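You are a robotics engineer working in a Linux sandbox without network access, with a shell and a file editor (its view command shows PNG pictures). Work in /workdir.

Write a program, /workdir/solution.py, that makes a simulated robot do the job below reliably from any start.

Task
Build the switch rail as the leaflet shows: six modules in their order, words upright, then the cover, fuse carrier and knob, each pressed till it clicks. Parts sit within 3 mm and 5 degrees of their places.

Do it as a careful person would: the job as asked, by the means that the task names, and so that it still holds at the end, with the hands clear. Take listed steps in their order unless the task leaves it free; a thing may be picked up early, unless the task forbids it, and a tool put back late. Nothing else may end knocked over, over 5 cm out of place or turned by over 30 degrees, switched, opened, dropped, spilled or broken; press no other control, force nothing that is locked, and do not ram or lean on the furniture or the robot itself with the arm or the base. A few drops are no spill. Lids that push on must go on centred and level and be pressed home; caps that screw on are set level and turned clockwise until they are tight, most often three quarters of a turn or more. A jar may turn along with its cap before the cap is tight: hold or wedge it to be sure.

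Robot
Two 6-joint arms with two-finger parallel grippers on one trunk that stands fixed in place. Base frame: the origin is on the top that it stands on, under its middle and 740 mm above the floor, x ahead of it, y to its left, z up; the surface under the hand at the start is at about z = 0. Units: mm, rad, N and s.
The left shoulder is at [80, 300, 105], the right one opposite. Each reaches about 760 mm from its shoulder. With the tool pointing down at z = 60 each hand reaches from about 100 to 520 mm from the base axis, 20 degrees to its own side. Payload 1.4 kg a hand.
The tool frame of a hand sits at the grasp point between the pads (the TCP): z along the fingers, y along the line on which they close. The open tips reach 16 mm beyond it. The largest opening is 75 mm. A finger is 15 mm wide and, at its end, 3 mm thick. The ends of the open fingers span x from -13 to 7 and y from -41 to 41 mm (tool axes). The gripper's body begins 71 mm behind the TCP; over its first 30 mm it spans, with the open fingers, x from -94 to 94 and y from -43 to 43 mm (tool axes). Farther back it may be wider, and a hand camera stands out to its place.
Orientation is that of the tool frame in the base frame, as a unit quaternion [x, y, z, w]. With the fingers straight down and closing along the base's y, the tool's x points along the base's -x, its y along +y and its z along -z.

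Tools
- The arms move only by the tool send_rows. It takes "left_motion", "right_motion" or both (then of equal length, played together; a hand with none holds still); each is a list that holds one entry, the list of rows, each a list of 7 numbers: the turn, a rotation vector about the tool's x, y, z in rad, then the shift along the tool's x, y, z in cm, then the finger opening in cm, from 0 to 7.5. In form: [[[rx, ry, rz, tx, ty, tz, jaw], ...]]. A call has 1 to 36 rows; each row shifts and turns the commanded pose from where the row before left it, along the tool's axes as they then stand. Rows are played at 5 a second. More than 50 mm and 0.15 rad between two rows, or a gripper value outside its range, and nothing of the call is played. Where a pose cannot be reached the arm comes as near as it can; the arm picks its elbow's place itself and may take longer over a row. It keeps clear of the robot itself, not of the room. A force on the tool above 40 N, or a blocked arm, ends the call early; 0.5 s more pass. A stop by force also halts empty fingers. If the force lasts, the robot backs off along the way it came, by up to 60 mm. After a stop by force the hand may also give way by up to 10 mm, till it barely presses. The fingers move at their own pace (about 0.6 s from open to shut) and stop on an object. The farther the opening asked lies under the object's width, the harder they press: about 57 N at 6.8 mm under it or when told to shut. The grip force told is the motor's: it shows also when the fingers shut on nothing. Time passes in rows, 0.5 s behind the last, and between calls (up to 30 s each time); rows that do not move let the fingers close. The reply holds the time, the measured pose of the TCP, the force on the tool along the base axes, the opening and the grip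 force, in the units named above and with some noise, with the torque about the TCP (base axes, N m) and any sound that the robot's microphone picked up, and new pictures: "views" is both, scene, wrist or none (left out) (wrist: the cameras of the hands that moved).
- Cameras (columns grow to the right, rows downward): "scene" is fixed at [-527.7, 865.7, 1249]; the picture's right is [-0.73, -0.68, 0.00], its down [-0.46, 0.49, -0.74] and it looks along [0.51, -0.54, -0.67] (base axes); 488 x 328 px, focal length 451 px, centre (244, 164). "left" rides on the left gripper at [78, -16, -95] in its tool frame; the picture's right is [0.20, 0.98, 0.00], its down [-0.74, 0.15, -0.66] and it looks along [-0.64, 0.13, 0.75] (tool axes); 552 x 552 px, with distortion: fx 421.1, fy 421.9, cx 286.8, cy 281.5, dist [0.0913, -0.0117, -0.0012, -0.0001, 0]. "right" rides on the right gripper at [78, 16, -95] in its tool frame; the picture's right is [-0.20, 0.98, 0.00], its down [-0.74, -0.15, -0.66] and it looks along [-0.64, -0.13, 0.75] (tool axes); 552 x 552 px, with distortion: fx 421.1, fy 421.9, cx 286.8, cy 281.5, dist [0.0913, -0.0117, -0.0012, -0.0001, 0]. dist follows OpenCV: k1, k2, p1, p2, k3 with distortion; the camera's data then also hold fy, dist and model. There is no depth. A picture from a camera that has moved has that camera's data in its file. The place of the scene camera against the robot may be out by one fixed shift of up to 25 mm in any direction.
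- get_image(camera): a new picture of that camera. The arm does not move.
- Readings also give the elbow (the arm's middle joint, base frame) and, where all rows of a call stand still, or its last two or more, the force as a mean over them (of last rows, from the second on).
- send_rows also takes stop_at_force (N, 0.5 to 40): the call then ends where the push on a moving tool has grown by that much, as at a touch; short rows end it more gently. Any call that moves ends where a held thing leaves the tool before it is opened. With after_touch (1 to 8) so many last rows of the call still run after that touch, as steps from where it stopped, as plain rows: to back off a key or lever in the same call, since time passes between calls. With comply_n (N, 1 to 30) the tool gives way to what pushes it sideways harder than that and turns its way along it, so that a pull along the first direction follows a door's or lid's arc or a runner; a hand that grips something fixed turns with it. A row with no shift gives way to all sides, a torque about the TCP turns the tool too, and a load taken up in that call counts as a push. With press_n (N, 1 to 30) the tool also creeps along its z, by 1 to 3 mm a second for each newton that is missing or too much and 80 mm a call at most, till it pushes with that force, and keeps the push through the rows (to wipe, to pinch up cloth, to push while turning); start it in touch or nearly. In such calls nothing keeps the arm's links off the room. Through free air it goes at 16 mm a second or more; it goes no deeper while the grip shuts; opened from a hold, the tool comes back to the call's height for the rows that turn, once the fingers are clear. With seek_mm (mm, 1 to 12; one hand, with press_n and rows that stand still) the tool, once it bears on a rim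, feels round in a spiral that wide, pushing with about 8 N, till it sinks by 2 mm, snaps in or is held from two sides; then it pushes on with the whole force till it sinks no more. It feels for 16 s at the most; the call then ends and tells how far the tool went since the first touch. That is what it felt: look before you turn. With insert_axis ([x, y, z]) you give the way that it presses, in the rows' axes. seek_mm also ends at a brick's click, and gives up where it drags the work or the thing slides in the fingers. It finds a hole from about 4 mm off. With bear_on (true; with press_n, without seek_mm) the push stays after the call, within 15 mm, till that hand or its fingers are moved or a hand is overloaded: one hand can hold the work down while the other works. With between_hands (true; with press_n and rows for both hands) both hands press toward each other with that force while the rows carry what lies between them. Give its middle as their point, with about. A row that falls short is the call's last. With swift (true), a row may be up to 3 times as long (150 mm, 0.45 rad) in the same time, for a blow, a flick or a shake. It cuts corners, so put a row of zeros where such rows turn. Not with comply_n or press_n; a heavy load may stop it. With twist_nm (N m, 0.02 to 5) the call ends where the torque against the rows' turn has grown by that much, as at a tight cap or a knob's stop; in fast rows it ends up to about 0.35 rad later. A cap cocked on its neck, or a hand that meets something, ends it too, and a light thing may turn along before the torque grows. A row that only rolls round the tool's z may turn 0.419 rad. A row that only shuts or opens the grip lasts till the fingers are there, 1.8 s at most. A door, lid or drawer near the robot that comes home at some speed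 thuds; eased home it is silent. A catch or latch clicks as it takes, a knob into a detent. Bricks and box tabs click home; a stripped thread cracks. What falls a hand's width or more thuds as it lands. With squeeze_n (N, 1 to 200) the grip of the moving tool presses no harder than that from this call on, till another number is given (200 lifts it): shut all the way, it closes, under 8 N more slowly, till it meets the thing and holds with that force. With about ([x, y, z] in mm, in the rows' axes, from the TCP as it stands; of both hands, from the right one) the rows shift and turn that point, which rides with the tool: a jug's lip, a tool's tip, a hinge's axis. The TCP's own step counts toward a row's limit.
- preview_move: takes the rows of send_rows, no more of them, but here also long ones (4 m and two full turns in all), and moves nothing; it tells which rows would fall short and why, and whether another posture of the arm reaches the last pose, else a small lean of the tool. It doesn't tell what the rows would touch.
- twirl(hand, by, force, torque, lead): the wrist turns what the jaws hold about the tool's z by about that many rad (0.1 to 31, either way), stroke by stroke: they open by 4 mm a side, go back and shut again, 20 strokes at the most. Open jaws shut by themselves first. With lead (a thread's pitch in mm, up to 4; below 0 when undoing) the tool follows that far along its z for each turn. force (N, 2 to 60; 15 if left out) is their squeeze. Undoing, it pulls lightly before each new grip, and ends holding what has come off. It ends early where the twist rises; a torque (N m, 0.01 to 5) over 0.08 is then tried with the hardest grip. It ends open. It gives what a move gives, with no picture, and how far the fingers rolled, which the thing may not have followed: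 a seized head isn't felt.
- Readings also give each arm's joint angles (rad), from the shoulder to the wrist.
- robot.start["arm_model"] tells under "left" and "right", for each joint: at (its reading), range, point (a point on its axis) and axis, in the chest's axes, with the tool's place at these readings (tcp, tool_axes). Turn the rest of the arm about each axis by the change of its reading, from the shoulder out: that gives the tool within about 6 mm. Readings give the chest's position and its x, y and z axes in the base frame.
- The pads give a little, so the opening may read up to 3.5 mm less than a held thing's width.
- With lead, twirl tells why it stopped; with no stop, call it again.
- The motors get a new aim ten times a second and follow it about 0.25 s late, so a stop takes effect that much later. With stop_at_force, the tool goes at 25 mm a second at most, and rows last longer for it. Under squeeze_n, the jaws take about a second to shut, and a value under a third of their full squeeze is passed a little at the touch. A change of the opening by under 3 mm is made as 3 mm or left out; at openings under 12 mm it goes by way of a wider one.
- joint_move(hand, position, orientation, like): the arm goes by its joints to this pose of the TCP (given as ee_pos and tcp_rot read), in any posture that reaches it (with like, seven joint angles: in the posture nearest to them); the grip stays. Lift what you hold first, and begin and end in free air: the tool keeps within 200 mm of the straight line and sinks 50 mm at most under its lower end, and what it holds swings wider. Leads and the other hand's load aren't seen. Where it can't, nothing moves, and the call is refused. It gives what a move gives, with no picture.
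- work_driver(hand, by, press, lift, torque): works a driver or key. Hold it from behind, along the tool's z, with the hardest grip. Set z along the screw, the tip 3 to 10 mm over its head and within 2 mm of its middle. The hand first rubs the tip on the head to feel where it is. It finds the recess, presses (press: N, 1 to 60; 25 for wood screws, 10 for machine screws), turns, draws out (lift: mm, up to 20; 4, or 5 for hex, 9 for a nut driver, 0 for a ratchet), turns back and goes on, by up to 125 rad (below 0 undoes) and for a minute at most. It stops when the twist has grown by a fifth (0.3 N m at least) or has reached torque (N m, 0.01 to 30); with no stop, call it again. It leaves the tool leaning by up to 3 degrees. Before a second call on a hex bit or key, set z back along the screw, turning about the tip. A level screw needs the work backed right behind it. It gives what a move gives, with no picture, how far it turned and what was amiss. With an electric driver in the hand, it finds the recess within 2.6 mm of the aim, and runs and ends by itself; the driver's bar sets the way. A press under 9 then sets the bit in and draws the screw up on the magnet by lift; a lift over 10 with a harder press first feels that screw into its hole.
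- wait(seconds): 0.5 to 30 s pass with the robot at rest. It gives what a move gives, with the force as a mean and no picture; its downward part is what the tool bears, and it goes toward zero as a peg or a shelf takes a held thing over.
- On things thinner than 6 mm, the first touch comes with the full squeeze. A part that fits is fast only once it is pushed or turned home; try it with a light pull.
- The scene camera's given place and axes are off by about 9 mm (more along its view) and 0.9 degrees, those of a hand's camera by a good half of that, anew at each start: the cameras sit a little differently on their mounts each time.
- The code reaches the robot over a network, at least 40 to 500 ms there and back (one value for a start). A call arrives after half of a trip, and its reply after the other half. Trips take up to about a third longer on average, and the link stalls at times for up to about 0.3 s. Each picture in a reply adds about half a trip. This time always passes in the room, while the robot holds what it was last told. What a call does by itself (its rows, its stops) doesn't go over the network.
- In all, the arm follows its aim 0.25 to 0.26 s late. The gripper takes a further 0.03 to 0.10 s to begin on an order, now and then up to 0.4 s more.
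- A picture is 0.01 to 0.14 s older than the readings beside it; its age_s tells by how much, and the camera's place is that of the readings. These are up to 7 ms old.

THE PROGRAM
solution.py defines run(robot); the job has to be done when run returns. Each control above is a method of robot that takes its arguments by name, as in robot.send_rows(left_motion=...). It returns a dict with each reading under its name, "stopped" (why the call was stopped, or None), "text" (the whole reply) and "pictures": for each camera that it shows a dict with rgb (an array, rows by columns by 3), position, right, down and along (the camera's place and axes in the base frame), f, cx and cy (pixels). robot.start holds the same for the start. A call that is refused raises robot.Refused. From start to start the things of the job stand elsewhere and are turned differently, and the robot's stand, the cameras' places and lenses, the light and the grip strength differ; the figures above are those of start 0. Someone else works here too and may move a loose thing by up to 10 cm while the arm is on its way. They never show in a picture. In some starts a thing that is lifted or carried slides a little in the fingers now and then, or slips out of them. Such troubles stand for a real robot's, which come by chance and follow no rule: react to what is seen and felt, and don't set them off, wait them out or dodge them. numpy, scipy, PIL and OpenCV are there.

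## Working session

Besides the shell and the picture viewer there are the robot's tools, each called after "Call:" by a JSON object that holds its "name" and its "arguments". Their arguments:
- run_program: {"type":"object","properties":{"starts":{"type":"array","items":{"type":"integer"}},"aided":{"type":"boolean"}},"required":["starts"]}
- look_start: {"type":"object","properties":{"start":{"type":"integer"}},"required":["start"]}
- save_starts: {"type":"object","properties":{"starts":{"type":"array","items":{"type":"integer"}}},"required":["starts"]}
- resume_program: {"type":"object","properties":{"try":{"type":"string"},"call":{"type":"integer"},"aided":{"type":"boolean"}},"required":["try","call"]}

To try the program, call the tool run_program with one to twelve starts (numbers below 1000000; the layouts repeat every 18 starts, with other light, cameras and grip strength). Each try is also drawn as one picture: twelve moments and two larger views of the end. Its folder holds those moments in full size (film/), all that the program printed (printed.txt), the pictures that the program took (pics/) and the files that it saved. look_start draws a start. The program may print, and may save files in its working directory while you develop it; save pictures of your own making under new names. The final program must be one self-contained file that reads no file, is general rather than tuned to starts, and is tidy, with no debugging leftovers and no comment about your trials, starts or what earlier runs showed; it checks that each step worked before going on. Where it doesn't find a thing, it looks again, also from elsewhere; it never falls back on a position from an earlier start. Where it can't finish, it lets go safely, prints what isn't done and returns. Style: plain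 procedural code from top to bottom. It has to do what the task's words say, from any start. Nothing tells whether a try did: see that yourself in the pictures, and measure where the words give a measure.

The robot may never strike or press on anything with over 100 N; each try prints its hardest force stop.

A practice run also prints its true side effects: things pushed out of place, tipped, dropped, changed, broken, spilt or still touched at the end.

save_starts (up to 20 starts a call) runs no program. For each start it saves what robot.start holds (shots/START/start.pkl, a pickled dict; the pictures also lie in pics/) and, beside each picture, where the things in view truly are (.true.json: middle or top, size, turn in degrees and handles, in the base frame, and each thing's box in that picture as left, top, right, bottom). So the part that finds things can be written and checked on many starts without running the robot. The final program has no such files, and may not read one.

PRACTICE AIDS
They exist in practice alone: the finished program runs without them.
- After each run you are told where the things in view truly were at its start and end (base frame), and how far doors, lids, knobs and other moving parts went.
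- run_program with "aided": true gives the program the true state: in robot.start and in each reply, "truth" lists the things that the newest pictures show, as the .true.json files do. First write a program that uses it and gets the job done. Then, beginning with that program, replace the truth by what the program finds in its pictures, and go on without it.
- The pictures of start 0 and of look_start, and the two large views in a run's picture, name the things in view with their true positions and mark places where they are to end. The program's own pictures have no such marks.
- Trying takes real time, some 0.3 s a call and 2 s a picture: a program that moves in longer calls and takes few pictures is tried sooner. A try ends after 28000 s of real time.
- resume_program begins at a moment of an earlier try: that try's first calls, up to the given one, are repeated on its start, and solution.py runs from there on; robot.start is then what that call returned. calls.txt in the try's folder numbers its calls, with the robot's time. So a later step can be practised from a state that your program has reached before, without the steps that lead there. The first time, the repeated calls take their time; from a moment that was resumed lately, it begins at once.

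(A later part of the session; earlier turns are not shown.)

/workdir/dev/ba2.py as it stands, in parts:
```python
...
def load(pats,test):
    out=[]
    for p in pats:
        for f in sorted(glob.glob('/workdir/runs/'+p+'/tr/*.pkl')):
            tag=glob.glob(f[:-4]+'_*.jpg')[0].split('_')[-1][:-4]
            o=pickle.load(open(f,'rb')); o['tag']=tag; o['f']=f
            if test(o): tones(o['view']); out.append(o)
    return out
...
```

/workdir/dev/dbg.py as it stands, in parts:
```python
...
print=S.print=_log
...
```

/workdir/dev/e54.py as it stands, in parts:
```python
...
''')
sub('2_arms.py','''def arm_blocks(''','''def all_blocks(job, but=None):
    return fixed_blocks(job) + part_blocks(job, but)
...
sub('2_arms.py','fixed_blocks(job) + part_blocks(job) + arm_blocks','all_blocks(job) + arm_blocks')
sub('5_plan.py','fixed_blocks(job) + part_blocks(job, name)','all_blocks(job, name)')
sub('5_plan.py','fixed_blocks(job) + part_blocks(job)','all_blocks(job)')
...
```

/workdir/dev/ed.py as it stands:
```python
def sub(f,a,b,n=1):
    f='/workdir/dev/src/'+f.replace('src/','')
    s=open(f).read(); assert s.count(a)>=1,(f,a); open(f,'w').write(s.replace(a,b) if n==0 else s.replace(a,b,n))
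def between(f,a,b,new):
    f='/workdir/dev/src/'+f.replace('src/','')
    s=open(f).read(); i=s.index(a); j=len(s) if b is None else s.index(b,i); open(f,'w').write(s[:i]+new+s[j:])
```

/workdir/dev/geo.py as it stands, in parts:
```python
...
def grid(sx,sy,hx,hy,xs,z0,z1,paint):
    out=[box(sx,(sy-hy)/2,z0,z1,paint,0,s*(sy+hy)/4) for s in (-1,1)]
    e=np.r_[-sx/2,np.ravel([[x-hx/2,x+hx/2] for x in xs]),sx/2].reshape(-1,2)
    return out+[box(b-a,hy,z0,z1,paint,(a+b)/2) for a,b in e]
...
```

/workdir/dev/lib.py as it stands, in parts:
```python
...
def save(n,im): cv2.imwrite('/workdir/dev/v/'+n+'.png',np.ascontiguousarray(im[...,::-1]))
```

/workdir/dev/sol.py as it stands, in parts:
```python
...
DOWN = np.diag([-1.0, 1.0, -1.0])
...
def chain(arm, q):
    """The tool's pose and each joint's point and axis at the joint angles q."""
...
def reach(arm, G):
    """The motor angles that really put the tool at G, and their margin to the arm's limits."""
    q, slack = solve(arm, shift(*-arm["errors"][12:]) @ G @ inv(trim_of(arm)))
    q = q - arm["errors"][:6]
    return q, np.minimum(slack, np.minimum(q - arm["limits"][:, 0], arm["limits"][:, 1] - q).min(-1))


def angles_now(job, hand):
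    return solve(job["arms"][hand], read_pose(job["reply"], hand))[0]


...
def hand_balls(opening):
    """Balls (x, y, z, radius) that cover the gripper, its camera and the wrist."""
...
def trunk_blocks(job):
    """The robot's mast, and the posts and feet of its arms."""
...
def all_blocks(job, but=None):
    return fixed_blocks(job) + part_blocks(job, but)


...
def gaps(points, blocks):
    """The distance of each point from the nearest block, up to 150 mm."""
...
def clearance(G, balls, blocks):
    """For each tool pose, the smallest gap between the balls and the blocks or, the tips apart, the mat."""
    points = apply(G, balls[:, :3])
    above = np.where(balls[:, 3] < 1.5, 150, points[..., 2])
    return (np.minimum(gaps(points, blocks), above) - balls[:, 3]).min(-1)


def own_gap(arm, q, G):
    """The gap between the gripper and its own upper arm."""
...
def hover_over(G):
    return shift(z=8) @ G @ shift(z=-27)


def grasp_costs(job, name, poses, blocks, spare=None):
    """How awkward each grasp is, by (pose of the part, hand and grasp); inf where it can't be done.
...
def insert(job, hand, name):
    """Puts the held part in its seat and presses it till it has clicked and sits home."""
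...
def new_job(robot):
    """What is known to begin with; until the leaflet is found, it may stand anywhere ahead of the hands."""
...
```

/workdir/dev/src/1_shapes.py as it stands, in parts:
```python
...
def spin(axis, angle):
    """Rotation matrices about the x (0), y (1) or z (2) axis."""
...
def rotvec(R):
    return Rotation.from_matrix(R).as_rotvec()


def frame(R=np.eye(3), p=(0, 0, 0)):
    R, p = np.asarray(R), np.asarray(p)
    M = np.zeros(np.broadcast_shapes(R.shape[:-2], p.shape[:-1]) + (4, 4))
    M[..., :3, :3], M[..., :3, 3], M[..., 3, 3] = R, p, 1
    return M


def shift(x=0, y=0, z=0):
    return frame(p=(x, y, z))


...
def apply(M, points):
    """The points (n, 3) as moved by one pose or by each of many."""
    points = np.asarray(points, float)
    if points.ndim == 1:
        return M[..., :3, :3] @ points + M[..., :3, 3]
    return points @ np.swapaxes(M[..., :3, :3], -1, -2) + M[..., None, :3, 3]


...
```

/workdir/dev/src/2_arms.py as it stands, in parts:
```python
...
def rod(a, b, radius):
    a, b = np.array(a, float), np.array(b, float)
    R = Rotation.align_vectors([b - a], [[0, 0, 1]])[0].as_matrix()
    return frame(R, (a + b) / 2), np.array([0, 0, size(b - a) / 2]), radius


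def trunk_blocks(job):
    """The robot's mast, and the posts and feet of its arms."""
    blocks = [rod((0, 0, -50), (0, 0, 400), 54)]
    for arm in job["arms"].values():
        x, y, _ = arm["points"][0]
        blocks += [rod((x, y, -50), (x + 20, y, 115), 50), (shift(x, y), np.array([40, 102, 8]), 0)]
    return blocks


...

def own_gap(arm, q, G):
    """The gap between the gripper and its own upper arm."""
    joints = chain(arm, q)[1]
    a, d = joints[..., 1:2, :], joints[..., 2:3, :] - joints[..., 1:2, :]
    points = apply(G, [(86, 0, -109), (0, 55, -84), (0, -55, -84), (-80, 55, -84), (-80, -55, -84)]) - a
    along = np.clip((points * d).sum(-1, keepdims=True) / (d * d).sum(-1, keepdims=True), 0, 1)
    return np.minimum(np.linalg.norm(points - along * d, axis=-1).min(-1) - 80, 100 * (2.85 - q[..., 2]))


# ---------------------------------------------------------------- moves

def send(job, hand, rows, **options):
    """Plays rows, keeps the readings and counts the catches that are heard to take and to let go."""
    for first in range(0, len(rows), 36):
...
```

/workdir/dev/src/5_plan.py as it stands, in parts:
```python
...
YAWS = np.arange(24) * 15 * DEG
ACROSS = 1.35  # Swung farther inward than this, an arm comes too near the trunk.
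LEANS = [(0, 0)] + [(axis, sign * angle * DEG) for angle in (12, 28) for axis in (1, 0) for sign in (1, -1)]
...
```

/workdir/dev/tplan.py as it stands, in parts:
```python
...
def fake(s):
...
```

```bash
cd /workdir/dev; cat wrap_full.py dbg.py build.sh tplan.py; sed -n 45,60p plan_all.txt
```

```text
import sys,os; sys.path.insert(0,'/workdir/dev')
from dbg import *
def run(robot):
    try: S.run(robot)
    finally: print('== setbacks',SB[0],'cpu %.0f wall %.0f'%(time.process_time(),time.time()-T0))
import pickle, numpy as np, time, os
np.set_printoptions(precision=2,suppress=True,linewidth=200)
import sol as S; T0=time.time()
KIND={'switch rail cover':S.COVER,'black fuse carrier':S.CARRIER,'dimmer knob':S.KNOB,**{n:n for n in S.MODULES}}
def truths(lst): return {KIND[t['name']]:t for t in lst if t['name'] in KIND}
def record(robot):
    """wraps the robot so that all replies are kept"""
    log=[]
    class R:
        start=robot.start; Refused=robot.Refused
        def __getattr__(s,n):
            def f(**k):
                r=getattr(robot,n)(**k); log.append((n,k,r)); return r
            return f
    return R(),log
def report(job,T):
    for n in S.PARTS:
        if n not in job['loose']: print('   MISSING',n,T.get(n,{}).get('centre')); continue
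        M=job['loose'][n]; c=S.apply(M,S.MIDDLES[n]); t=T.get(n)
        if t: print('   %-20s'%n,c,'err',c-t['centre'],'tilt %.0f/%d'%(np.degrees(np.arccos(np.clip(M[2,2],-1,1))),t['tilt']),'yaw %.1f'%((np.degrees(np.arctan2(M[1,1],M[0,1]))-90-t['yaw']+90)%180-90))
import cv2
N=[0]
def overlay(view,camera,pieces,pose,col=(255,0,255),im=None,sc=1):
    im=cv2.resize(view['rgb'],None,fx=sc,fy=sc,interpolation=cv2.INTER_CUBIC) if im is None else im
    P,D=S.edge_samples(pieces,1.5 if len(pieces)<9 else 3)
    try: idx,px,*_=S.visible_edges(view,pieces,S.inv(camera)@pose,P,D,view['free'],0)
    except Exception: return im
    for u in px: cv2.circle(im,tuple(np.round((u+.5)*sc-.5).astype(int)),0,col,-1)
    return im
def fmt(v):
    if isinstance(v,np.ndarray) and v.shape==(6,): v=v*[1,1,1,57.3,57.3,57.3]
    if isinstance(v,np.ndarray): return '['+' '.join('%.1f'%x for x in v.ravel())+']'
    return '%.2f'%v if isinstance(v,(float,np.floating)) else str(v)
def trace(job,view,name,pose,tag,**k):
    N[0]+=1
    print('%3d t%.0f %s %s %s %s'%(N[0],job['reply']['t'],view['hand'][0],name[:6],tag,' '.join(a+'='+fmt(v) for a,v in k.items())))
    if os.environ.get('NOTRACE'): return
    os.makedirs('tr',exist_ok=True)
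    im=view['rgb'].copy() if pose is None else overlay(view,S.camera_of(job,view),S.rail_pieces(job) if name=='rail' else S.SHAPES[name],pose)
    if pose is not None:
        slim={k:v for k,v in job.items() if k not in('robot','reply','arms','failures')}
        slim['reply']={k:v for k,v in job['reply'].items() if k!='pictures'}
        slim['arms']={h:dict(a,view=None) for h,a in job['arms'].items()}
        pickle.dump(dict(job=slim,view={k:view[k] for k in ('hand','K','rgb','free','opening','q','inside')},camera=S.camera_of(job,view),name=name,pose=pose,seated=list(job['seated']),tag=tag,info=k),open('tr/%03d.pkl'%N[0],'wb'))
    cv2.imwrite('tr/%03d_%s_%s.jpg'%(N[0],view['hand'],tag),im[...,::-1],[1,95])
S.trace=trace
def checkpoint(job,name):
    pickle.dump({k:v for k,v in job.items() if k!="robot"},open(name+".pkl","wb")); print("checkpoint",name,"t",job["reply"]["t"],"cpu %.0f wall %.0f"%(time.process_time(),time.time()-T0))
def restore(robot,path):
    job=pickle.load(open('/workdir/runs/'+path+'.pkl','rb'))
    if isinstance(job,tuple):
        job=job[2]
        for a in job['arms'].values(): a['mount']=S.shift(z=-1.5)@a['mount']; a['errors'][8]+=1.5
    job['robot']=robot
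    if 'left_ee_pos' in robot.start: job['reply']=robot.start
    job.setdefault('read',set()); job.setdefault('last',{}); job['floor']=job['floor'] or 35; job['failures']={n:np.zeros(2*len(S.GRASPS[n])) for n in S.PARTS}
    return job
SB=[0]
def on_setback(job,why):
    SB[0]+=1
    if not isinstance(why,S.Lost) or 'other way' not in str(why): checkpoint(job,'sb%d'%SB[0])
    if SB[0]>=int(os.environ.get('MAXSB',12)): raise RuntimeError('too many setbacks')
S.on_setback=on_setback
S.checkpoint=checkpoint
def keep_views(job,views):
    if os.environ.get('KEEPV'): pickle.dump(({k:v for k,v in job.items() if k!='robot'},[{k:v for k,v in w.items() if k not in('tones',)} for w in views]),open('views.pkl','wb'))
S.keep_views=keep_views
def compare(job):
    from tplan import fake
    T=fake(int(os.getcwd().split('start')[-1])%18)
    print(' rail',fmt(S.offset(T['rail'],job['rail'])),'sightings',[sum(s['hand']==h for s in job['sightings']) for h in S.HANDS])
    for n,M in job['furniture']:
        d=min((S.offset(t,M) for k,t in T['furniture'] if k==n),key=S.size)[[0,1,5]]*[1,1,57]
        if S.size(d)>12: print('== ',n,fmt(d))
    for n in S.PARTS:
        if n not in job['loose']: print('== MISSING',n); continue
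        if n not in T['loose']: continue
        d=S.offset(T['loose'][n],job['loose'][n],S.MIDDLES[n]); up=job['loose'][n][2,2]-T['loose'][n][2,2]
        if S.size(d[:3])>10 or abs(up)>.2: print('== ',n,fmt(d),'up %.2f'%up)
_cp=checkpoint
def checkpoint(job,name):
    _cp(job,name)
    if name=='survey': compare(job)
S.checkpoint=checkpoint
import builtins
def _log(*a,**k):
    with open('log.txt','a') as f: builtins.print(*a,**k,file=f)
    if a and isinstance(a[0],str) and a[0].startswith(('==','Giving','Not fit','All nine','FAIL')): builtins.print(*a,**k)
print=S.print=_log

def replay(run,n):
    """job, view, name, pose of a trace"""
    d=pickle.load(open('/workdir/runs/%s/tr/%03d.pkl'%(run,n),'rb')); job,view=d['job'],d['view']
    roots=16*np.sqrt(cv2.GaussianBlur(view['rgb'].astype(np.float32),(0,0),0.6)+4)
    tones=roots@np.float32([[1/3,-0.75,0.8],[1/3,1.5,0],[1/3,-0.75,-0.8]]); tones[...,1:]=cv2.GaussianBlur(tones[...,1:],(0,0),0.6)
    view['tones']=tones; view['scores']=S.paint_scores(job['arms'][view['hand']],view['rgb'],view['free'])
    return job,view,d['name'],d['pose'],d
def from_trace(robot,run,n):
    job,view,name,pose,d=replay(run,n); job['robot']=robot
    if 'left_ee_pos' in robot.start: job['reply']=robot.start
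    job['failures']={n:np.zeros(2*len(S.GRASPS[n])) for n in S.PARTS}
    full=pickle.load(open('/workdir/runs/%s/survey.pkl'%run,'rb'))
    for h,a in job['arms'].items(): a['view']=full['arms'][h]['view']
    return job,name,pose
#!/bin/bash
# build.sh -> dev/sol.py (with debug lines) and dev/final.py (without)
cd /workdir/dev
for f in src/[0-9]*.py; do cat $f; echo; echo; done | python3 -c "
import sys,re
s=re.sub(r'\n{4,}','\n\n\n',sys.stdin.read()).rstrip()+'\n'
open('sol.py','w').write(s)
open('final.py','w').write(''.join(l for l in s.splitlines(True) if not l.rstrip().endswith('#DBG')))
"
python3 -c "import ast;ast.parse(open('/workdir/dev/sol.py').read());ast.parse(open('/workdir/dev/final.py').read())"
from dbg import *
from builtins import print
import json,sys
def truepose(t,sgn=-1):
    R=S.spin(2,np.radians(t['yaw']))@S.spin(1,sgn*np.radians(t['tilt']))
    return S.frame(R,np.array(t['centre'])-R@[0,0,t['size'][2]/2])
def fake(s):
    st=pickle.load(open(f'/workdir/shots/{s}/start.pkl','rb'))
    class R: start=st
    job=S.new_job(R); job['floor']=35; job['furniture']=[]
    T={t['name']:t for c in ('scene','left','right') for t in json.load(open(f'/workdir/shots/{s}/pics/000_{c}.true.json'))['things']}
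    for n,t in T.items():
        if n in KIND:
            M=truepose(t); M[2,3]-=S.apply(M,S.corners_of(S.SHAPES[KIND[n]]))[:,2].min(); job['loose'][KIND[n]]=M
    c=np.array(T['rail housing carton']['centre'])
    job['rail']=S.frame(S.spin(2,-np.pi/2),(c[0]-215,c[1]-500,0))
    for n in ('rail housing carton','rail module carton'):
        t=T[n]; job['furniture'].append(('carton',S.frame(S.spin(2,np.radians(t['yaw'])),(*t['centre'][:2],0))))
    t=T['switch rail leaflet']; job['furniture'].append(('leaflet',S.frame(S.spin(2,np.radians(t['yaw'])),(*t['centre'][:2],0))@S.shift(0,-96.5,0)))
    return job
if __name__=='__main__':
  for s in map(int,sys.argv[1:]):
    job=fake(s); t0=time.time(); print('start',s,'missing',[n for n in S.PARTS if n not in job['loose']])
    for n in S.PARTS:
        if n not in job['loose']: continue
        out=[]
        for k in range(6):
            M=job['loose'][n]
            if M[2,2]>.9 and n in S.ROCKERS: job['read'].add(n)
            try: h,g,tg=S.plan(job,n); c=job['dbg1']
            except S.Setback as e: out.append('FAIL '+str(e)+str(M[:2,3])); break
            G=M@g['pose']; tilt=lambda G:np.degrees(np.arccos(-G[2,2]))*np.sign(G[2,0])
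            if tg is None: out.append('%s seat c%.1f'%(h[0],c)); break
            out.append('%s w%d/%d %+.0f>%+.0f (%d,%d) c%.1f T%.1f'%(h[0],g['width'],g['opening'],tilt(G),tilt(tg@g['pose']),*tg[:2,3],c,job['dbg'])); job['loose'][n]=S.at_rest(n,tg)
        print('  %-6s'%n[:6],' | '.join(out))
        del job['loose'][n]; job['seated'].append(n)
    print('  time',time.time()-t0)
  red ov r w46/60 +0>+0 (243,-421) c0.3 T8.4 | r w46/60 +37>-45 (230,-435) c0.6 T5.2 | r seat c0.0
  blue f r w46/60 -7>-7 (384,-86) c0.0 T7.8 | r w46/60 -45>+38 (380,-105) c0.5 T4.6 | r seat c0.1
  green  r w46/60 -37>+45 (290,-360) c0.5 T5.0 | r seat c0.0
  yellow l w46/60 -0>-0 (216,166) c0.0 T7.8 | l w46/60 +37>-45 (380,-105) c0.6 T5.2 | r seat c0.0
  grey d l w46/60 +37>-45 (380,-105) c0.5 T4.9 | r seat c0.1
  cover  r seat c0.4
  fuse c l w27/41 -23>-23 (380,-90) c21.7 T26.6 | r seat c0.0
  knob   l w27/41 +15>+15 (380,-90) c1.0 T5.6 | r seat c0.0
  time 35.02451753616333
start 5 missing ['fuse carrier']
  white  r seat c0.1
  red ov r w46/60 +37>-45 (245,-450) c1.3 T5.7 | r seat c0.0
  blue f r w46/60 -37>+45 (260,-390) c0.6 T6.0 | r seat c0.0
  green  r w46/60 -0>-0 (344,-373) c0.0 T7.4 | r w46/60 -37>+45 (335,-390) c0.3 T4.5 | r seat c0.0
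  yellow r w46/60 -0>-0 (284,-373) c0.2 T7.9 | r w46/60 +37>-45 (275,-390) c0.6 T4.6 | r seat c0.0
  grey d l w45/59 -31>-31 (244,195) c2.2 T11.8 | r w46/60 -45>+38 (275,-390) c0.6 T5.5 | r seat c0.0
```

```bash
cd /workdir/dev; cat > t50.py <<'E'
from tplan import *
job=fake(4)
for n,M in job['loose'].items(): print(n,M[:3,3], np.degrees(np.arctan2(M[1,0],M[0,0])))
print(job['rail'][:3,3]); print(job['furniture'])
for n in S.PARTS[:7]: del job['loose'][n]; job['seated'].append(n)
n=S.CARRIER
pose=job['loose'][n]; blocks=S.all_blocks(job,n)
for spare in (14,7):
    c=S.grasp_costs(job,n,pose[None],blocks,spare)[0]
    for i in np.argsort(c)[:5]:
        g=S.GRASPS[n][i%len(S.GRASPS[n])]; h=S.HANDS[i//len(S.GRASPS[n])]; G=pose@g['pose']; arm=job['arms'][h]
        q,m=S.reach(arm,G)
        print(spare,h,g['width'],'c%.1f'%c[i],'tilt %.0f'%np.degrees(np.arccos(-G[2,2])),q,m,S.reach(arm,S.hover_over(G))[1],'gap',S.clearance(G,S.hand_balls(g['width']+spare),blocks),'own',S.own_gap(arm,q,G))
E
python3 t50.py; grep -o "c[0-9]*\.[0-9]" plan_all.txt | sed 's/c//' | sort -n | tail -12
```

```text
white fuse module [170. -84.   0.] -179.0
red oven module [ 280.82 -347.08   10.79] -35.0
blue fridge module [ 347.35 -208.83   10.79] 83.0
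green washer module [ 357.26 -347.35   10.79] -4.000000000000001
yellow hood module [234.77 200.1   10.79] -112.0
grey dimmer module [348.62  84.35  10.79] -96.00000000000001
cover [ 428. -300.    0.] -90.0
fuse carrier [ 147. -219.    0.] -138.0
knob [ 51. 144.   0.] -6.000000000000001
[250. -90.   0.]
[('carton', array([[ -0.03,   1.  ,   0.  , 465.  ],
       [ -1.  ,  -0.03,   0.  , 410.  ],
       [  0.  ,   0.  ,   1.  ,   0.  ],
       [  0.  ,   0.  ,   0.  ,   1.  ]])), ('carton', array([[   0.03,    1.  ,    0.  ,  465.  ],
       [  -1.  ,    0.03,    0.  , -590.  ],
       [   0.  ,    0.  ,    1.  ,    0.  ],
       [   0.  ,    0.  ,    0.  ,    1.  ]])), ('leaflet', array([[  0. ,   1. ,   0. , 477.5],
       [ -1. ,   0. ,   0. , -90. ],
       [  0. ,   0. ,   1. ,   0. ],
       [  0. ,   0. ,   0. ,   1. ]]))]
14 left 27 c21.7 tilt 23 [ 1.36  1.03  0.68  1.23  1.23 -1.02] 0.19005942910700369 0.07794257246567082 gap -2.3207931518554688 own 175.56625000096435
14 right 16 c29.6 tilt 45 [-0.19  0.24  2.46  1.12  1.13  0.49] 0.41726376146484667 0.2582877205080092 gap 1.29632568359375 own -3.8498881872792907
14 right 16 cinf tilt 30 [-0.05 -0.1   2.55  1.08  1.21  0.71] 0.4584126032000222 0.29023827624844056 gap -15.41469955444336 own -23.634734467027016
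14 right 16 cinf tilt 30 [ 0.39 -0.47  2.59  1.22  1.08 -1.97] 0.09205736191889669 -0.014110195217620802 gap -18.855297088623047 own -23.70887757360621
14 right 16 cinf tilt 15 [ 0.14 -0.38  2.6   1.07  1.35  0.96] 0.45760769601601226 0.29940067602955134 gap -19.608795166015625 own -32.365028951248654
7 left 27 c21.7 tilt 23 [ 1.36  1.03  0.68  1.23  1.23 -1.02] 0.19005942910700369 0.07794257246567082 gap -2.3207931518554688 own 175.56625000096435
7 right 16 c29.6 tilt 45 [-0.19  0.24  2.46  1.12  1.13  0.49] 0.41726376146484667 0.2582877205080092 gap 1.29632568359375 own -3.8498881872792907
7 right 16 cinf tilt 30 [-0.05 -0.1   2.55  1.08  1.21  0.71] 0.4584126032000222 0.29023827624844056 gap -15.41469955444336 own -23.634734467027016
7 right 16 cinf tilt 30 [ 0.39 -0.47  2.59  1.22  1.08 -1.97] 0.09205736191889669 -0.014110195217620802 gap -18.855297088623047 own -23.70887757360621
7 right 16 cinf tilt 15 [ 0.14 -0.38  2.6   1.07  1.35  0.96] 0.45760769601601226 0.29940067602955134 gap -19.608795166015625 own -32.365028951248654
3.9
3.9
4.0
4.4
4.6
4.6
4.7
4.7
5.4
6.7
6.8
21.7
```

```bash
cd /workdir; cat > solution.py <<'E'
import sys,os; sys.path.insert(0,'/workdir/dev')
from dbg import *
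from builtins import print
def run(robot):
    job=S.new_job(robot); rng=np.random.default_rng(1); out=[]
    for k in range(900):
        h='right' if k%2 else 'left'; arm=job['arms'][h]; sg=1 if h=='left' else -1
        while True:
            if k%3:
                r,a=rng.uniform(70,210),rng.uniform(-1.5,1.2)
                p=[arm['points'][0,0]+r*np.cos(a),arm['points'][0,1]+sg*r*np.sin(a),rng.uniform(15,45)]
            else:
                p=[rng.uniform(30,260),rng.uniform(-260,260),rng.uniform(15,45)]
            G=S.frame(S.spin(2,rng.uniform(0,6.28))@S.DOWN@S.spin(1,rng.uniform(-.8,.8)*(rng.random()<.6)),p)
            q,m=S.reach(arm,G)
            if m>0.02 and (k%3 or q[0]>0.8): break
        q0=S.angles_now(job,h); q1=S.reach(arm,S.shift(z=100)@G)[0]; q1=np.clip(q1,arm['limits'][:,0]+.02,arm['limits'][:,1]-.02)
        path=[*np.linspace(q0,(q1+q)/2,9),q]
        P=S.chain(arm,np.array(path))[0]; rows=[]
        for A,B in zip(P,P[1:]):
            rows.append([*map(float,S.rotvec(A[:3,:3].T@B[:3,:3])),*map(float,A[:3,:3].T@(B[:3,3]-A[:3,3])/10),4.0])
        try: r=robot.preview_move(**{h+'_motion':[rows]}); t=r['text']
        except robot.Refused as e: t='REFUSED '+str(e)
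        out.append((h,G,q,t))
        if k<6: print(h,np.round(p),q,t[:500])
    pickle.dump((job['arms'],out),open('prev.pkl','wb'))
E
python3 -c "import ast;ast.parse(open('solution.py').read())"
```

```text
(no output)
```

Call:
{"name": "run_program", "arguments": {"starts": [4]}}

```text
start 4: the program ran to its end; ended at 156 s after 900 calls; force stops 0; side effects: none; picture: runs/035_start4/film.png
truly, at the start (base frame, mm): white fuse module middle [170.0, -84.0, 17.0], turned -179.0 degrees; red oven module middle [265.0, -336.0, 14.0], turned -35.0 degrees; blue fridge module middle [345.0, -228.0, 14.0], turned 83.0 degrees; green washer module middle [338.0, -346.0, 14.0], turned -4.0 degrees; yellow hood module middle [242.0, 218.0, 14.0], turned -112.0 degrees; grey dimmer module middle [351.0, 107.0, 14.0], turned -96.0 degrees; switch rail cover middle [428.0, -300.0, 4.0], turned -90.0 degrees; black fuse carrier middle [147.0, -219.0, 10.0], turned -138.0 degrees; dimmer knob middle [51.0, 144.0, 9.0], turned -6.0 degrees; rail housing carton middle [465.0, 410.0, 30.0], turned -92.0 degrees; switch rail leaflet middle [574.0, -90.0, 133.0], turned -90.0 degrees; rail module carton middle [465.0, -590.0, 30.0], turned -88.0 degrees
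truly, at the end (base frame, mm): white fuse module middle [170.0, -84.0, 17.0], turned -179.0 degrees; red oven module middle [265.0, -336.0, 14.0], turned -35.0 degrees; blue fridge module middle [345.0, -228.0, 14.0], turned 83.0 degrees; green washer module middle [338.0, -346.0, 14.0], turned -4.0 degrees; yellow hood module middle [242.0, 218.0, 14.0], turned -112.0 degrees; grey dimmer module middle [351.0, 107.0, 14.0], turned -96.0 degrees; switch rail cover middle [428.0, -300.0, 4.0], turned -90.0 degrees; black fuse carrier middle [147.0, -219.0, 10.0], turned -138.0 degrees; dimmer knob middle [51.0, 144.0, 9.0], turned -6.0 degrees; rail housing carton middle [465.0, 410.0, 30.0], turned -92.0 degrees; switch rail leaflet middle [574.0, -90.0, 133.0], turned -90.0 degrees; rail module carton middle [465.0, -590.0, 30.0], turned -88.0 degrees
left [220. -47.  31.] [0.89 0.72 1.35 1.28 1.22 1.03] every row is in reach
right [ 129. -230.   38.] [ 1.08 -0.55  2.57  1.12  1.57 -0.68] right hand would fall short: row 8, 9 (row 8: the arm would meet the robot's body; short by 4.0 mm and 0.035 rad; no clear posture reaches the last pose from here)
left [244. 390.  31.] [-0.65 -0.12  2.32  0.94  1.57  1.09] every row is in reach
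right [39. 15. 29.] [1.51 0.29 1.88 0.97 1.57 1.12] right hand would fall short: row 8, 9 (row 8: the arm would meet the robot's body; short by 48.0 mm and 0.035 rad; no clear posture reaches the last pose from here)
left [167. 190.  40.] [ 1.06 -0.55  2.56  1.13  1.57 -2.02] left hand would fall short: row 9 (row 9: the arm would meet the robot's body; short by 38.0 mm and 0.0 rad; no clear posture reaches the last pose from here; it does with the tool turned by [0.262, 0.017, 0.0] rad about the base axes)
right [ 129. -359.   35.] [-0.91 -0.55  2.58  1.11  1.57  0.43] right hand would fall short: row 9 (row 9: the arm would meet the robot's body; short by 39.0 mm and 0.0 rad; no clear posture reaches the last pose from here)
```

```bash
cd /workdir/dev; cat > t51.py <<'E'
from dbg import *
from builtins import print
import re,collections
arms,out=pickle.load(open('/workdir/runs/035_start4/prev.pkl','rb'))
print(collections.Counter(re.sub(r'[-0-9.]+','#',(re.search(r'\(row \d+: ([^;]*)',t) or [0,t])[1])[:80] for h,G,q,t in out))
import matplotlib; matplotlib.use('Agg'); import matplotlib.pyplot as plt
job=dict(arms=arms)
rows=[]
for h,G,q,t in out:
    arm=arms[h]
    m=re.search(r'fall short: row ([0-9, ]+)',t)
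    bad=bool(m) and '9' in m[1] and 'body' in t
    if m and not bad: continue
    balls=S.hand_balls(40); 
    tr=(S.gaps(S.apply(G,balls[:,:3]),S.trunk_blocks(job)[:1])-balls[:,3]).min()
    po=(S.gaps(S.apply(G,balls[:,:3]),S.trunk_blocks(job)[1:])-balls[:,3]).min()
    joints=S.chain(arm,q)[1]; a,d=joints[1:2],joints[2:3]-joints[1:2]
    pts=S.apply(G,[(86,0,-109),(0,55,-84),(0,-55,-84),(-80,55,-84),(-80,-55,-84)])-a
    al=np.clip((pts*d).sum(-1,keepdims=True)/(d*d).sum(),0,1)
    og=np.linalg.norm(pts-al*d,axis=-1).min()-80
    sg=1 if h=='left' else -1
    rows.append((bad,tr,po,og,q[0],q[2],q[1],sg))
R=np.array(rows,float); np.save('prevR.npy',R)
f,ax=plt.subplots(2,2,figsize=(13,10))
c=np.where(R[:,0],'r','g')
k=R[:,1]>40; ax[0,0].scatter(R[k,3],R[k,2],c=c[k],s=10); ax[0,0].set_xlabel('upper arm gap'); ax[0,0].set_ylabel('post gap'); ax[0,0].set_xlim(-80,80); ax[0,0].set_ylim(-80,80)
ax[0,1].scatter(R[k,3],R[k,5],c=c[k],s=10); ax[0,1].set_xlabel('upper arm gap'); ax[0,1].set_ylabel('elbow')
k=(R[:,2]>20)&(R[:,3]>20); ax[1,0].scatter(R[k,1],R[k,4],c=c[k],s=10); ax[1,0].set_xlabel('mast gap'); ax[1,0].set_ylabel('q0')
ax[1,1].scatter(R[k,6],R[k,4],c=c[k],s=10); ax[1,1].set_xlabel('q1'); ax[1,1].set_ylabel('q0')
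for a in ax.ravel(): a.grid()
plt.tight_layout(); plt.savefig('v/a.png',dpi=80)
E
python3 t51.py
```

```text
Counter({'every row is in reach': 468, "the arm would meet the robot's body": 401, 'the arm would meet the other arm': 31})Traceback (most recent call last):
  File "/workdir/dev/t51.py", line 6, in <module>
    import matplotlib; matplotlib.use('Agg'); import matplotlib.pyplot as plt
    ^^^^^^^^^^^^^^^^^
ModuleNotFoundError: No module named 'matplotlib'
```

```bash
cd /workdir/dev; python3 - <<'E'
s=open('t51.py').read()
s=s.replace("import matplotlib; matplotlib.use('Agg'); import matplotlib.pyplot as plt\n","")
s=s[:s.index("f,ax=plt")]+'''
from plot import scat
k=R[:,1]>40; k2=(R[:,2]>20)&(R[:,3]>20)
ims=[scat(R[k,3],R[k,2],R[k,0],'upper arm gap','post gap',(-80,80),(-80,80)),scat(R[k,3],R[k,5],R[k,0],'upper arm gap','elbow'),scat(R[k2,1],R[k2,4],R[k2,0],'mast','q0'),scat(R[k2,6],R[k2,4],R[k2,0],'q1','q0')]
cv2.imwrite('v/a.png',np.vstack([np.hstack(ims[:2]),np.hstack(ims[2:])]))
'''
open('t51.py','w').write(s)
open('plot.py','w').write('''import numpy as np,cv2
def scat(x,y,bad,xl,yl,xr=None,yr=None,W=520,H=420):
    im=np.full((H,W,3),255,np.uint8); xr=xr or (x.min(),x.max()); yr=yr or (y.min(),y.max())
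    X=lambda v:int(45+(v-xr[0])/(xr[1]-xr[0])*(W-60)); Y=lambda v:int(H-35-(v-yr[0])/(yr[1]-yr[0])*(H-50))
    def ticks(r):
        st=10**np.floor(np.log10((r[1]-r[0])/4)); st*= 5 if (r[1]-r[0])/st>25 else 2 if (r[1]-r[0])/st>10 else 1
        return np.arange(np.ceil(r[0]/st)*st,r[1]+1e-9,st)
    for t in ticks(xr): cv2.line(im,(X(t),15),(X(t),H-35),(220,220,220)); cv2.putText(im,'%g'%round(t,4),(X(t)-10,H-22),0,.35,(0,0,0))
    for t in ticks(yr): cv2.line(im,(45,Y(t)),(W-15,Y(t)),(220,220,220)); cv2.putText(im,'%g'%round(t,4),(5,Y(t)+3),0,.35,(0,0,0))
    for a,b,c in zip(x,y,bad): cv2.circle(im,(X(a),Y(b)),2,(0,0,255) if c else (0,160,0),-1)
    cv2.putText(im,'x: %s   y: %s'%(xl,yl),(60,H-6),0,.45,(0,0,0)); return im
''')
E
python3 t51.py
```

```text
Counter({'every row is in reach': 468, "the arm would meet the robot's body": 401, 'the arm would meet the other arm': 31})
```

View /workdir/dev/v/a.png

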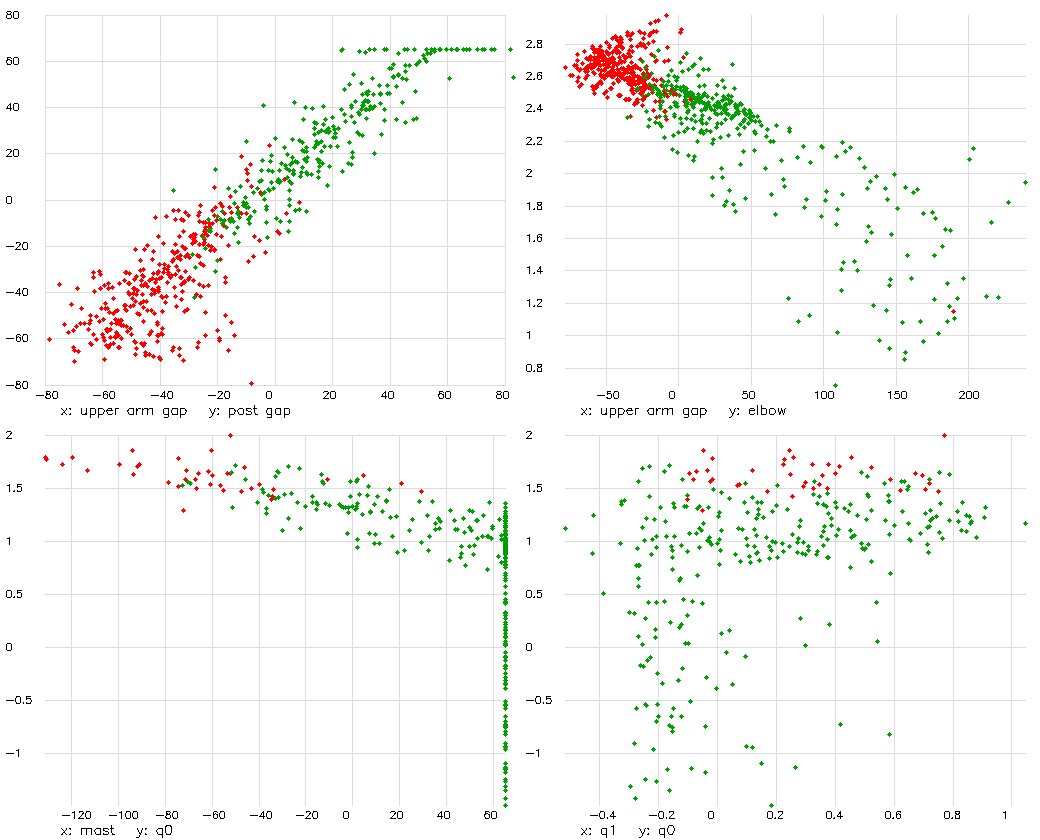

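```bash
cd /workdir/dev; cat > t52.py <<'E'
from dbg import *
from builtins import print
import re
from scipy.optimize import minimize
arms,out=pickle.load(open('/workdir/runs/035_start4/prev.pkl','rb'))
D=[]
for h,G,q,t in out:
    m=re.search(r'fall short: row ([0-9, ]+)',t); bad=bool(m) and '9' in m[1] and 'body' in t
    if m and not bad: continue
    D.append((bad,G,q,S.chain(arms[h],q)[1],1 if h=='left' else -1))
bad=np.array([d[0] for d in D]); G=np.array([d[1] for d in D]); Q=np.array([d[2] for d in D]); J=np.array([d[3] for d in D]); sg=np.array([d[4] for d in D])
print(arms['left']['points'])
def seg(P,a,b):
    d=(b-a)[:,None]; P=P-a[:,None]; al=np.clip((P*d).sum(-1,keepdims=True)/(d*d).sum(-1,keepdims=True),0,1); return np.linalg.norm(P-al*d,axis=-1)
near=np.hypot(G[:,0,3],G[:,1,3])>230
def pts(u): 
    P=np.array([(u[0],u[1],u[2]),(u[3],u[4],u[5]),(u[3],-u[4],u[5]),(u[6],u[7],u[8]),(u[6],-u[7],u[8]),(u[12],0,u[13]),(u[14],0,u[15])])
    P=np.repeat(P[None],len(G),0); P[:,0,1]*=-sg
    return np.einsum('nij,nkj->nki',G[:,:3,:3],P)+G[:,None,:3,3]
def own(u):
    P=pts(u); base=J[:,0]*[1,1,0]
    return np.minimum(seg(P,J[:,1],J[:,2]).min(1)-u[9],seg(P,base,base+[0,0,u[11]]).min(1)-u[10])
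u0=np.array([86,16,-109,0,55,-84,-80,55,-84,65,60,100,-44,-150,0,0.])
def loss(u): g=own(u)[near]; return np.logaddexp(0,np.where(bad[near],g,-g)/2).sum()+((u-u0)**2).sum()/1500
best=min((minimize(loss,u0+np.random.default_rng(i).normal(0,8,len(u0)),method='Powell') for i in range(4)),key=lambda r:r.fun)
u=best.x; g=own(u); print(u,best.fun,'err',((g<0)!=bad)[near].sum(),near.sum(), 'worst',np.sort(g[near&bad])[-5:],np.sort(g[near&~bad])[:5])
far=~near&(g>10)
for name,P in (('fore',np.linspace(J[:,2],J[:,3],8).transpose(1,0,2)),('wrist',np.linspace(J[:,3],J[:,4],4).transpose(1,0,2)),('grip',pts(u))):
    d=np.hypot(P[...,0],P[...,1]).min(1); globals()[name]=d
from plot import scat
cv2.imwrite('v/a.png',np.hstack([scat(np.minimum(fore,wrist)[far],grip[far],bad[far],'arm-mast','grip-mast',(0,200),(0,200)),scat(g[near],Q[near,2],bad[near],'own','elbow',(-40,40))]))
E
python3 t52.py
```

```text
[[ 60.   300.    64.2 ]
 [ 80.   299.99 105.1 ]
 [ 80.   300.01 369.14]
 [324.97 300.   429.09]
 [364.5  299.98 355.15]
 [324.97 300.01 319.79]]
[  68.43   11.77 -118.93  -10.2    44.28  -55.95  -69.22   40.89  -93.45   76.24   88.77  102.39  -44.   -150.      1.35    8.15] 78.68175929713729 err 21 577 worst [ 5.7   6.17 10.52 25.35 25.66] [-13.23  -7.68  -5.82  -4.55  -3.84]
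```

View /workdir/dev/v/a.png

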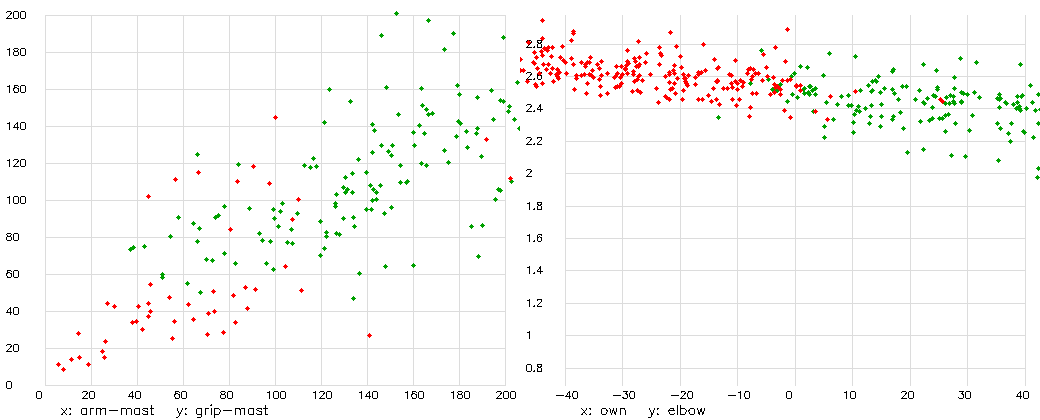

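View /workdir/shots/4/pics/000_scene.png

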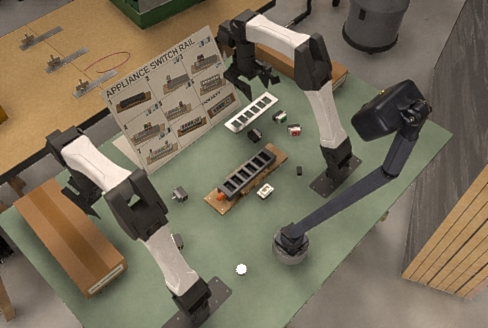

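```bash
cd /workdir/dev; cat ed.py; cp -r src src_bak_ctx6; python3 - <<'E'
from ed import *
between('2_arms.py','def own_gap(arm, q, G):','# ---------------------------------------------------------------- moves','''def own_gap(arm, q, G):
    """The gap between the gripper and the space that the robot keeps round that arm's post and upper arm."""
    joints = chain(arm, q)[1]
    points = apply(G, [(x, s * y, z) for x, y, z in ((68, 12, -119), (-10, 44, -56), (-69, 41, -93), (0, 0, 8))
                       for s in (-1, 1)])
    foot, gap = joints[..., :1, :] * [1, 1, 0], 100 * (2.85 - q[..., 2])
    for a, b, radius in ((joints[..., 1:2, :], joints[..., 2:3, :], 76), (foot, foot + [0, 0, 102], 89)):
        along = ((points - a) * (b - a)).sum(-1, keepdims=True) / np.square(b - a).sum(-1, keepdims=True)
        gap = np.minimum(gap, np.linalg.norm(points - a - np.clip(along, 0, 1) * (b - a), axis=-1).min(-1) - radius)
    return gap


''')
sub('2_arms.py',"rod((x, y, -50), (x + 20, y, 115), 50)","rod((x, y, -50), (x + 10, y, 110), 36)")
E
./build.sh; python3 t50.py | tail -10
```

```text
def sub(f,a,b,n=1):
    f='/workdir/dev/src/'+f.replace('src/','')
    s=open(f).read(); assert s.count(a)>=1,(f,a); open(f,'w').write(s.replace(a,b) if n==0 else s.replace(a,b,n))
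def between(f,a,b,new):
    f='/workdir/dev/src/'+f.replace('src/','')
    s=open(f).read(); i=s.index(a); j=len(s) if b is None else s.index(b,i); open(f,'w').write(s[:i]+new+s[j:])
14 right 16 c7.3 tilt 45 [-0.19  0.24  2.46  1.12  1.13  0.49] 0.41726376146484667 0.2582877205080092 gap 3.0208152801713197 own 3.2288883280962466
14 right 16 c10.7 tilt 30 [-0.12 -0.04  2.5   1.09  1.23  0.65] 0.44540356124534397 0.28199819210393473 gap 15.285179138183594 own 1.3960686854253481
14 left 27 c10.9 tilt 23 [ 1.36  1.03  0.68  1.23  1.23 -1.02] 0.19005942910700369 0.07794257246567082 gap 2.2016868591308594 own 183.97182730711472
14 right 16 c13.0 tilt 38 [-0.14  0.08  2.5   1.09  1.17  0.59] 0.44492135630246565 0.2807479766584995 gap 10.465968933105469 own -0.10151992886974881
14 left 16 c22.3 tilt 45 [1.52 0.6  1.59 0.29 2.03 0.52] 1.0739989587698022 1.0571102160070431 gap 10.860855102539062 own 125.79924530236113
7 right 16 c7.3 tilt 45 [-0.19  0.24  2.46  1.12  1.13  0.49] 0.41726376146484667 0.2582877205080092 gap 3.0208152801713197 own 3.2288883280962466
7 right 16 c10.7 tilt 30 [-0.12 -0.04  2.5   1.09  1.23  0.65] 0.44540356124534397 0.28199819210393473 gap 15.285179138183594 own 1.3960686854253481
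7 left 27 c10.9 tilt 23 [ 1.36  1.03  0.68  1.23  1.23 -1.02] 0.19005942910700369 0.07794257246567082 gap 2.2016868591308594 own 183.97182730711472
7 right 16 c13.0 tilt 38 [-0.14  0.08  2.5   1.09  1.17  0.59] 0.44492135630246565 0.2807479766584995 gap 11.797488528839612 own -0.10151992886974881
7 left 16 c22.3 tilt 45 [1.52 0.6  1.59 0.29 2.03 0.52] 1.0739989587698022 1.0571102160070431 gap 10.860855102539062 own 125.79924530236113
```

```bash
cd /workdir/dev; cat >> t52.py <<'E'
P=pts(u); base=J[:,0]*[1,-1,0]
other=seg(P,base,base+[0,0,102]).min(1)-89
print('other-post reds',[(round(o),b) for o,b in zip(other[far],bad[far]) if o<20])
far&=other>10
F=np.linspace(J[:,2],J[:,3],8).transpose(1,0,2); W=np.linspace(J[:,3],J[:,5],4).transpose(1,0,2); U=np.linspace(J[:,1],J[:,2],6).transpose(1,0,2)
one=np.ones((len(G),1))
def mast(v):
    a,b,c=one*[v[0],0,0],one*[v[0],0,v[1]],one*[v[2],0,v[3]]
    return np.min([np.minimum(seg(X,a,b).min(1)-v[4],seg(X,b,c).min(1)-v[5])-r for X,r in ((P,0),(F,v[6]),(W,v[7]))],axis=0)
v0=np.array([0,100,-200,400,70,50,10,10.])
def loss(v): g=mast(v)[far]; return np.logaddexp(0,np.where(bad[far],g,-g)/3).sum()+((v-v0)**2/np.array([20,60,150,150,30,30,20,20])**2).sum()
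best=min((minimize(loss,v0+np.random.default_rng(i).normal(0,20,len(v0)),method='Powell') for i in range(6)),key=lambda r:r.fun)
v=best.x; g=mast(v); print(v,best.fun,'err',((g<0)!=bad)[far].sum(),far.sum(),np.sort(g[far&bad])[-6:],np.sort(g[far&~bad])[:6])
for i in np.flatnonzero(far&bad&(g>8)): print(G[i,:3,3],Q[i],sg[i],g[i],J[i,3])
E
python3 t52.py | tail -22
```

```text
[[ 60.   300.    64.2 ]
 [ 80.   299.99 105.1 ]
 [ 80.   300.01 369.14]
 [324.97 300.   429.09]
 [364.5  299.98 355.15]
 [324.97 300.01 319.79]]
[  68.43   11.77 -118.93  -10.2    44.28  -55.95  -69.22   40.89  -93.45   76.24   88.77  102.39  -44.   -150.      1.35    8.15] 78.68175929713729 err 21 577 worst [ 5.7   6.17 10.52 25.35 25.66] [-13.23  -7.68  -5.82  -4.55  -3.84]
other-post reds [(17, np.False_), (18, np.True_), (10, np.True_), (18, np.True_), (13, np.True_)]
[-53.87  70.27  82.84 276.2  117.58  24.61  -6.64  -8.95] 87.11569753528185 err 17 226 [ 5.86  5.99  8.95 12.13 37.87 56.93] [-21.88 -11.04  -8.72  -6.6   -3.16  -1.14]
[  75.25 -133.38   29.82] [ 1.62  0.7   1.26  1.18  1.54 -1.38] 1 12.131548255645399 [  37.26 -138.16  271.45]
[  86.47 -152.37   39.54] [ 1.11 -0.41  2.49  1.06  1.57  1.25] -1 56.93306356833848 [ 130.   -158.59  279.93]
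[119.69 162.16  26.3 ] [ 1.57 -0.21  2.47  1.    1.73 -0.9 ] 1 37.869647291304645 [ 60.   107.13 254.3 ]
[  59.57 -134.99   21.22] [ 1.92 -0.32  2.53  1.02  2.16  1.74] -1 8.949466818102323 [   1.78 -140.5   257.38]
```

```bash
cd /workdir/dev; nproc; free -g | head -2; python3 - <<'E'
from ed import *
sub('5_plan.py','ACROSS = 1.35','ACROSS = 1.42')
E
./build.sh; export OMP_NUM_THREADS=1 OPENBLAS_NUM_THREADS=1; (python3 tplan.py 0 1 2 3 4 5 6 7 8 > p1.txt & python3 tplan.py 9 10 11 12 13 14 15 16 17 > p2.txt; wait); cat p1.txt p2.txt > plan_all.txt; grep -c . plan_all.txt; grep FAIL plan_all.txt; grep -E "^start|c([3-9]|[1-9][0-9])\.[0-9]" plan_all.txt | cut -c1-170
```

```text
2
               total        used        free      shared  buff/cache   available
Mem:               3           0           3           0           0           3
191
start 0 missing []
  cover  r seat c3.0
start 1 missing ['white fuse module']
start 2 missing []
start 3 missing ['red oven module']
start 4 missing []
  fuse c l w27/41 -23>-23 (380,-90) c7.9 T12.7 | r seat c0.0
start 5 missing ['fuse carrier']
start 6 missing ['fuse carrier']
start 7 missing []
  grey d l w46/60 +nan>-0 (389,158) c3.9 T13.5 | l w46/60 +37>-45 (425,-150) c0.6 T5.2 | r seat c0.1
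start 8 missing ['grey dimmer module']
  blue f l w46/60 +7>+7 (310,181) c4.1 T12.5 | r w46/60 -37>+45 (170,-150) c0.3 T5.8 | r seat c0.2
start 9 missing []
  grey d r w46/53 -30>-30 (290,-292) c6.6 T15.9 | r w46/60 +37>-45 (290,-315) c0.6 T4.5 | r seat c0.0
start 10 missing ['red oven module']
  fuse c r w16/23 -30>-30 (365,-150) c4.6 T10.5 | r seat c0.0
start 11 missing []
  fuse c r w16/30 -15>-15 (380,60) c3.3 T8.9 | l seat c0.1
start 12 missing []
start 13 missing []
start 14 missing []
  fuse c l seat c5.1
start 15 missing ['grey dimmer module']
  cover  r seat c3.6
  fuse c l seat c3.8
start 16 missing []
  cover  r seat c3.4
start 17 missing []
  fuse c l seat c3.2/workdir/dev/tplan.py:32: RuntimeWarning: invalid value encountered in arccos
  G=M@g['pose']; tilt=lambda G:np.degrees(np.arccos(-G[2,2]))*np.sign(G[2,0])
```

```bash
cd /workdir; cp dev/wrap_full.py solution.py; python3 -c "
import sys; sys.path.insert(0,'dev'); import dbg; print('ok')"; df -h /workdir | tail -1
```

```text
ok
/dev/vda        252G  8.2G   74G  10% /
```

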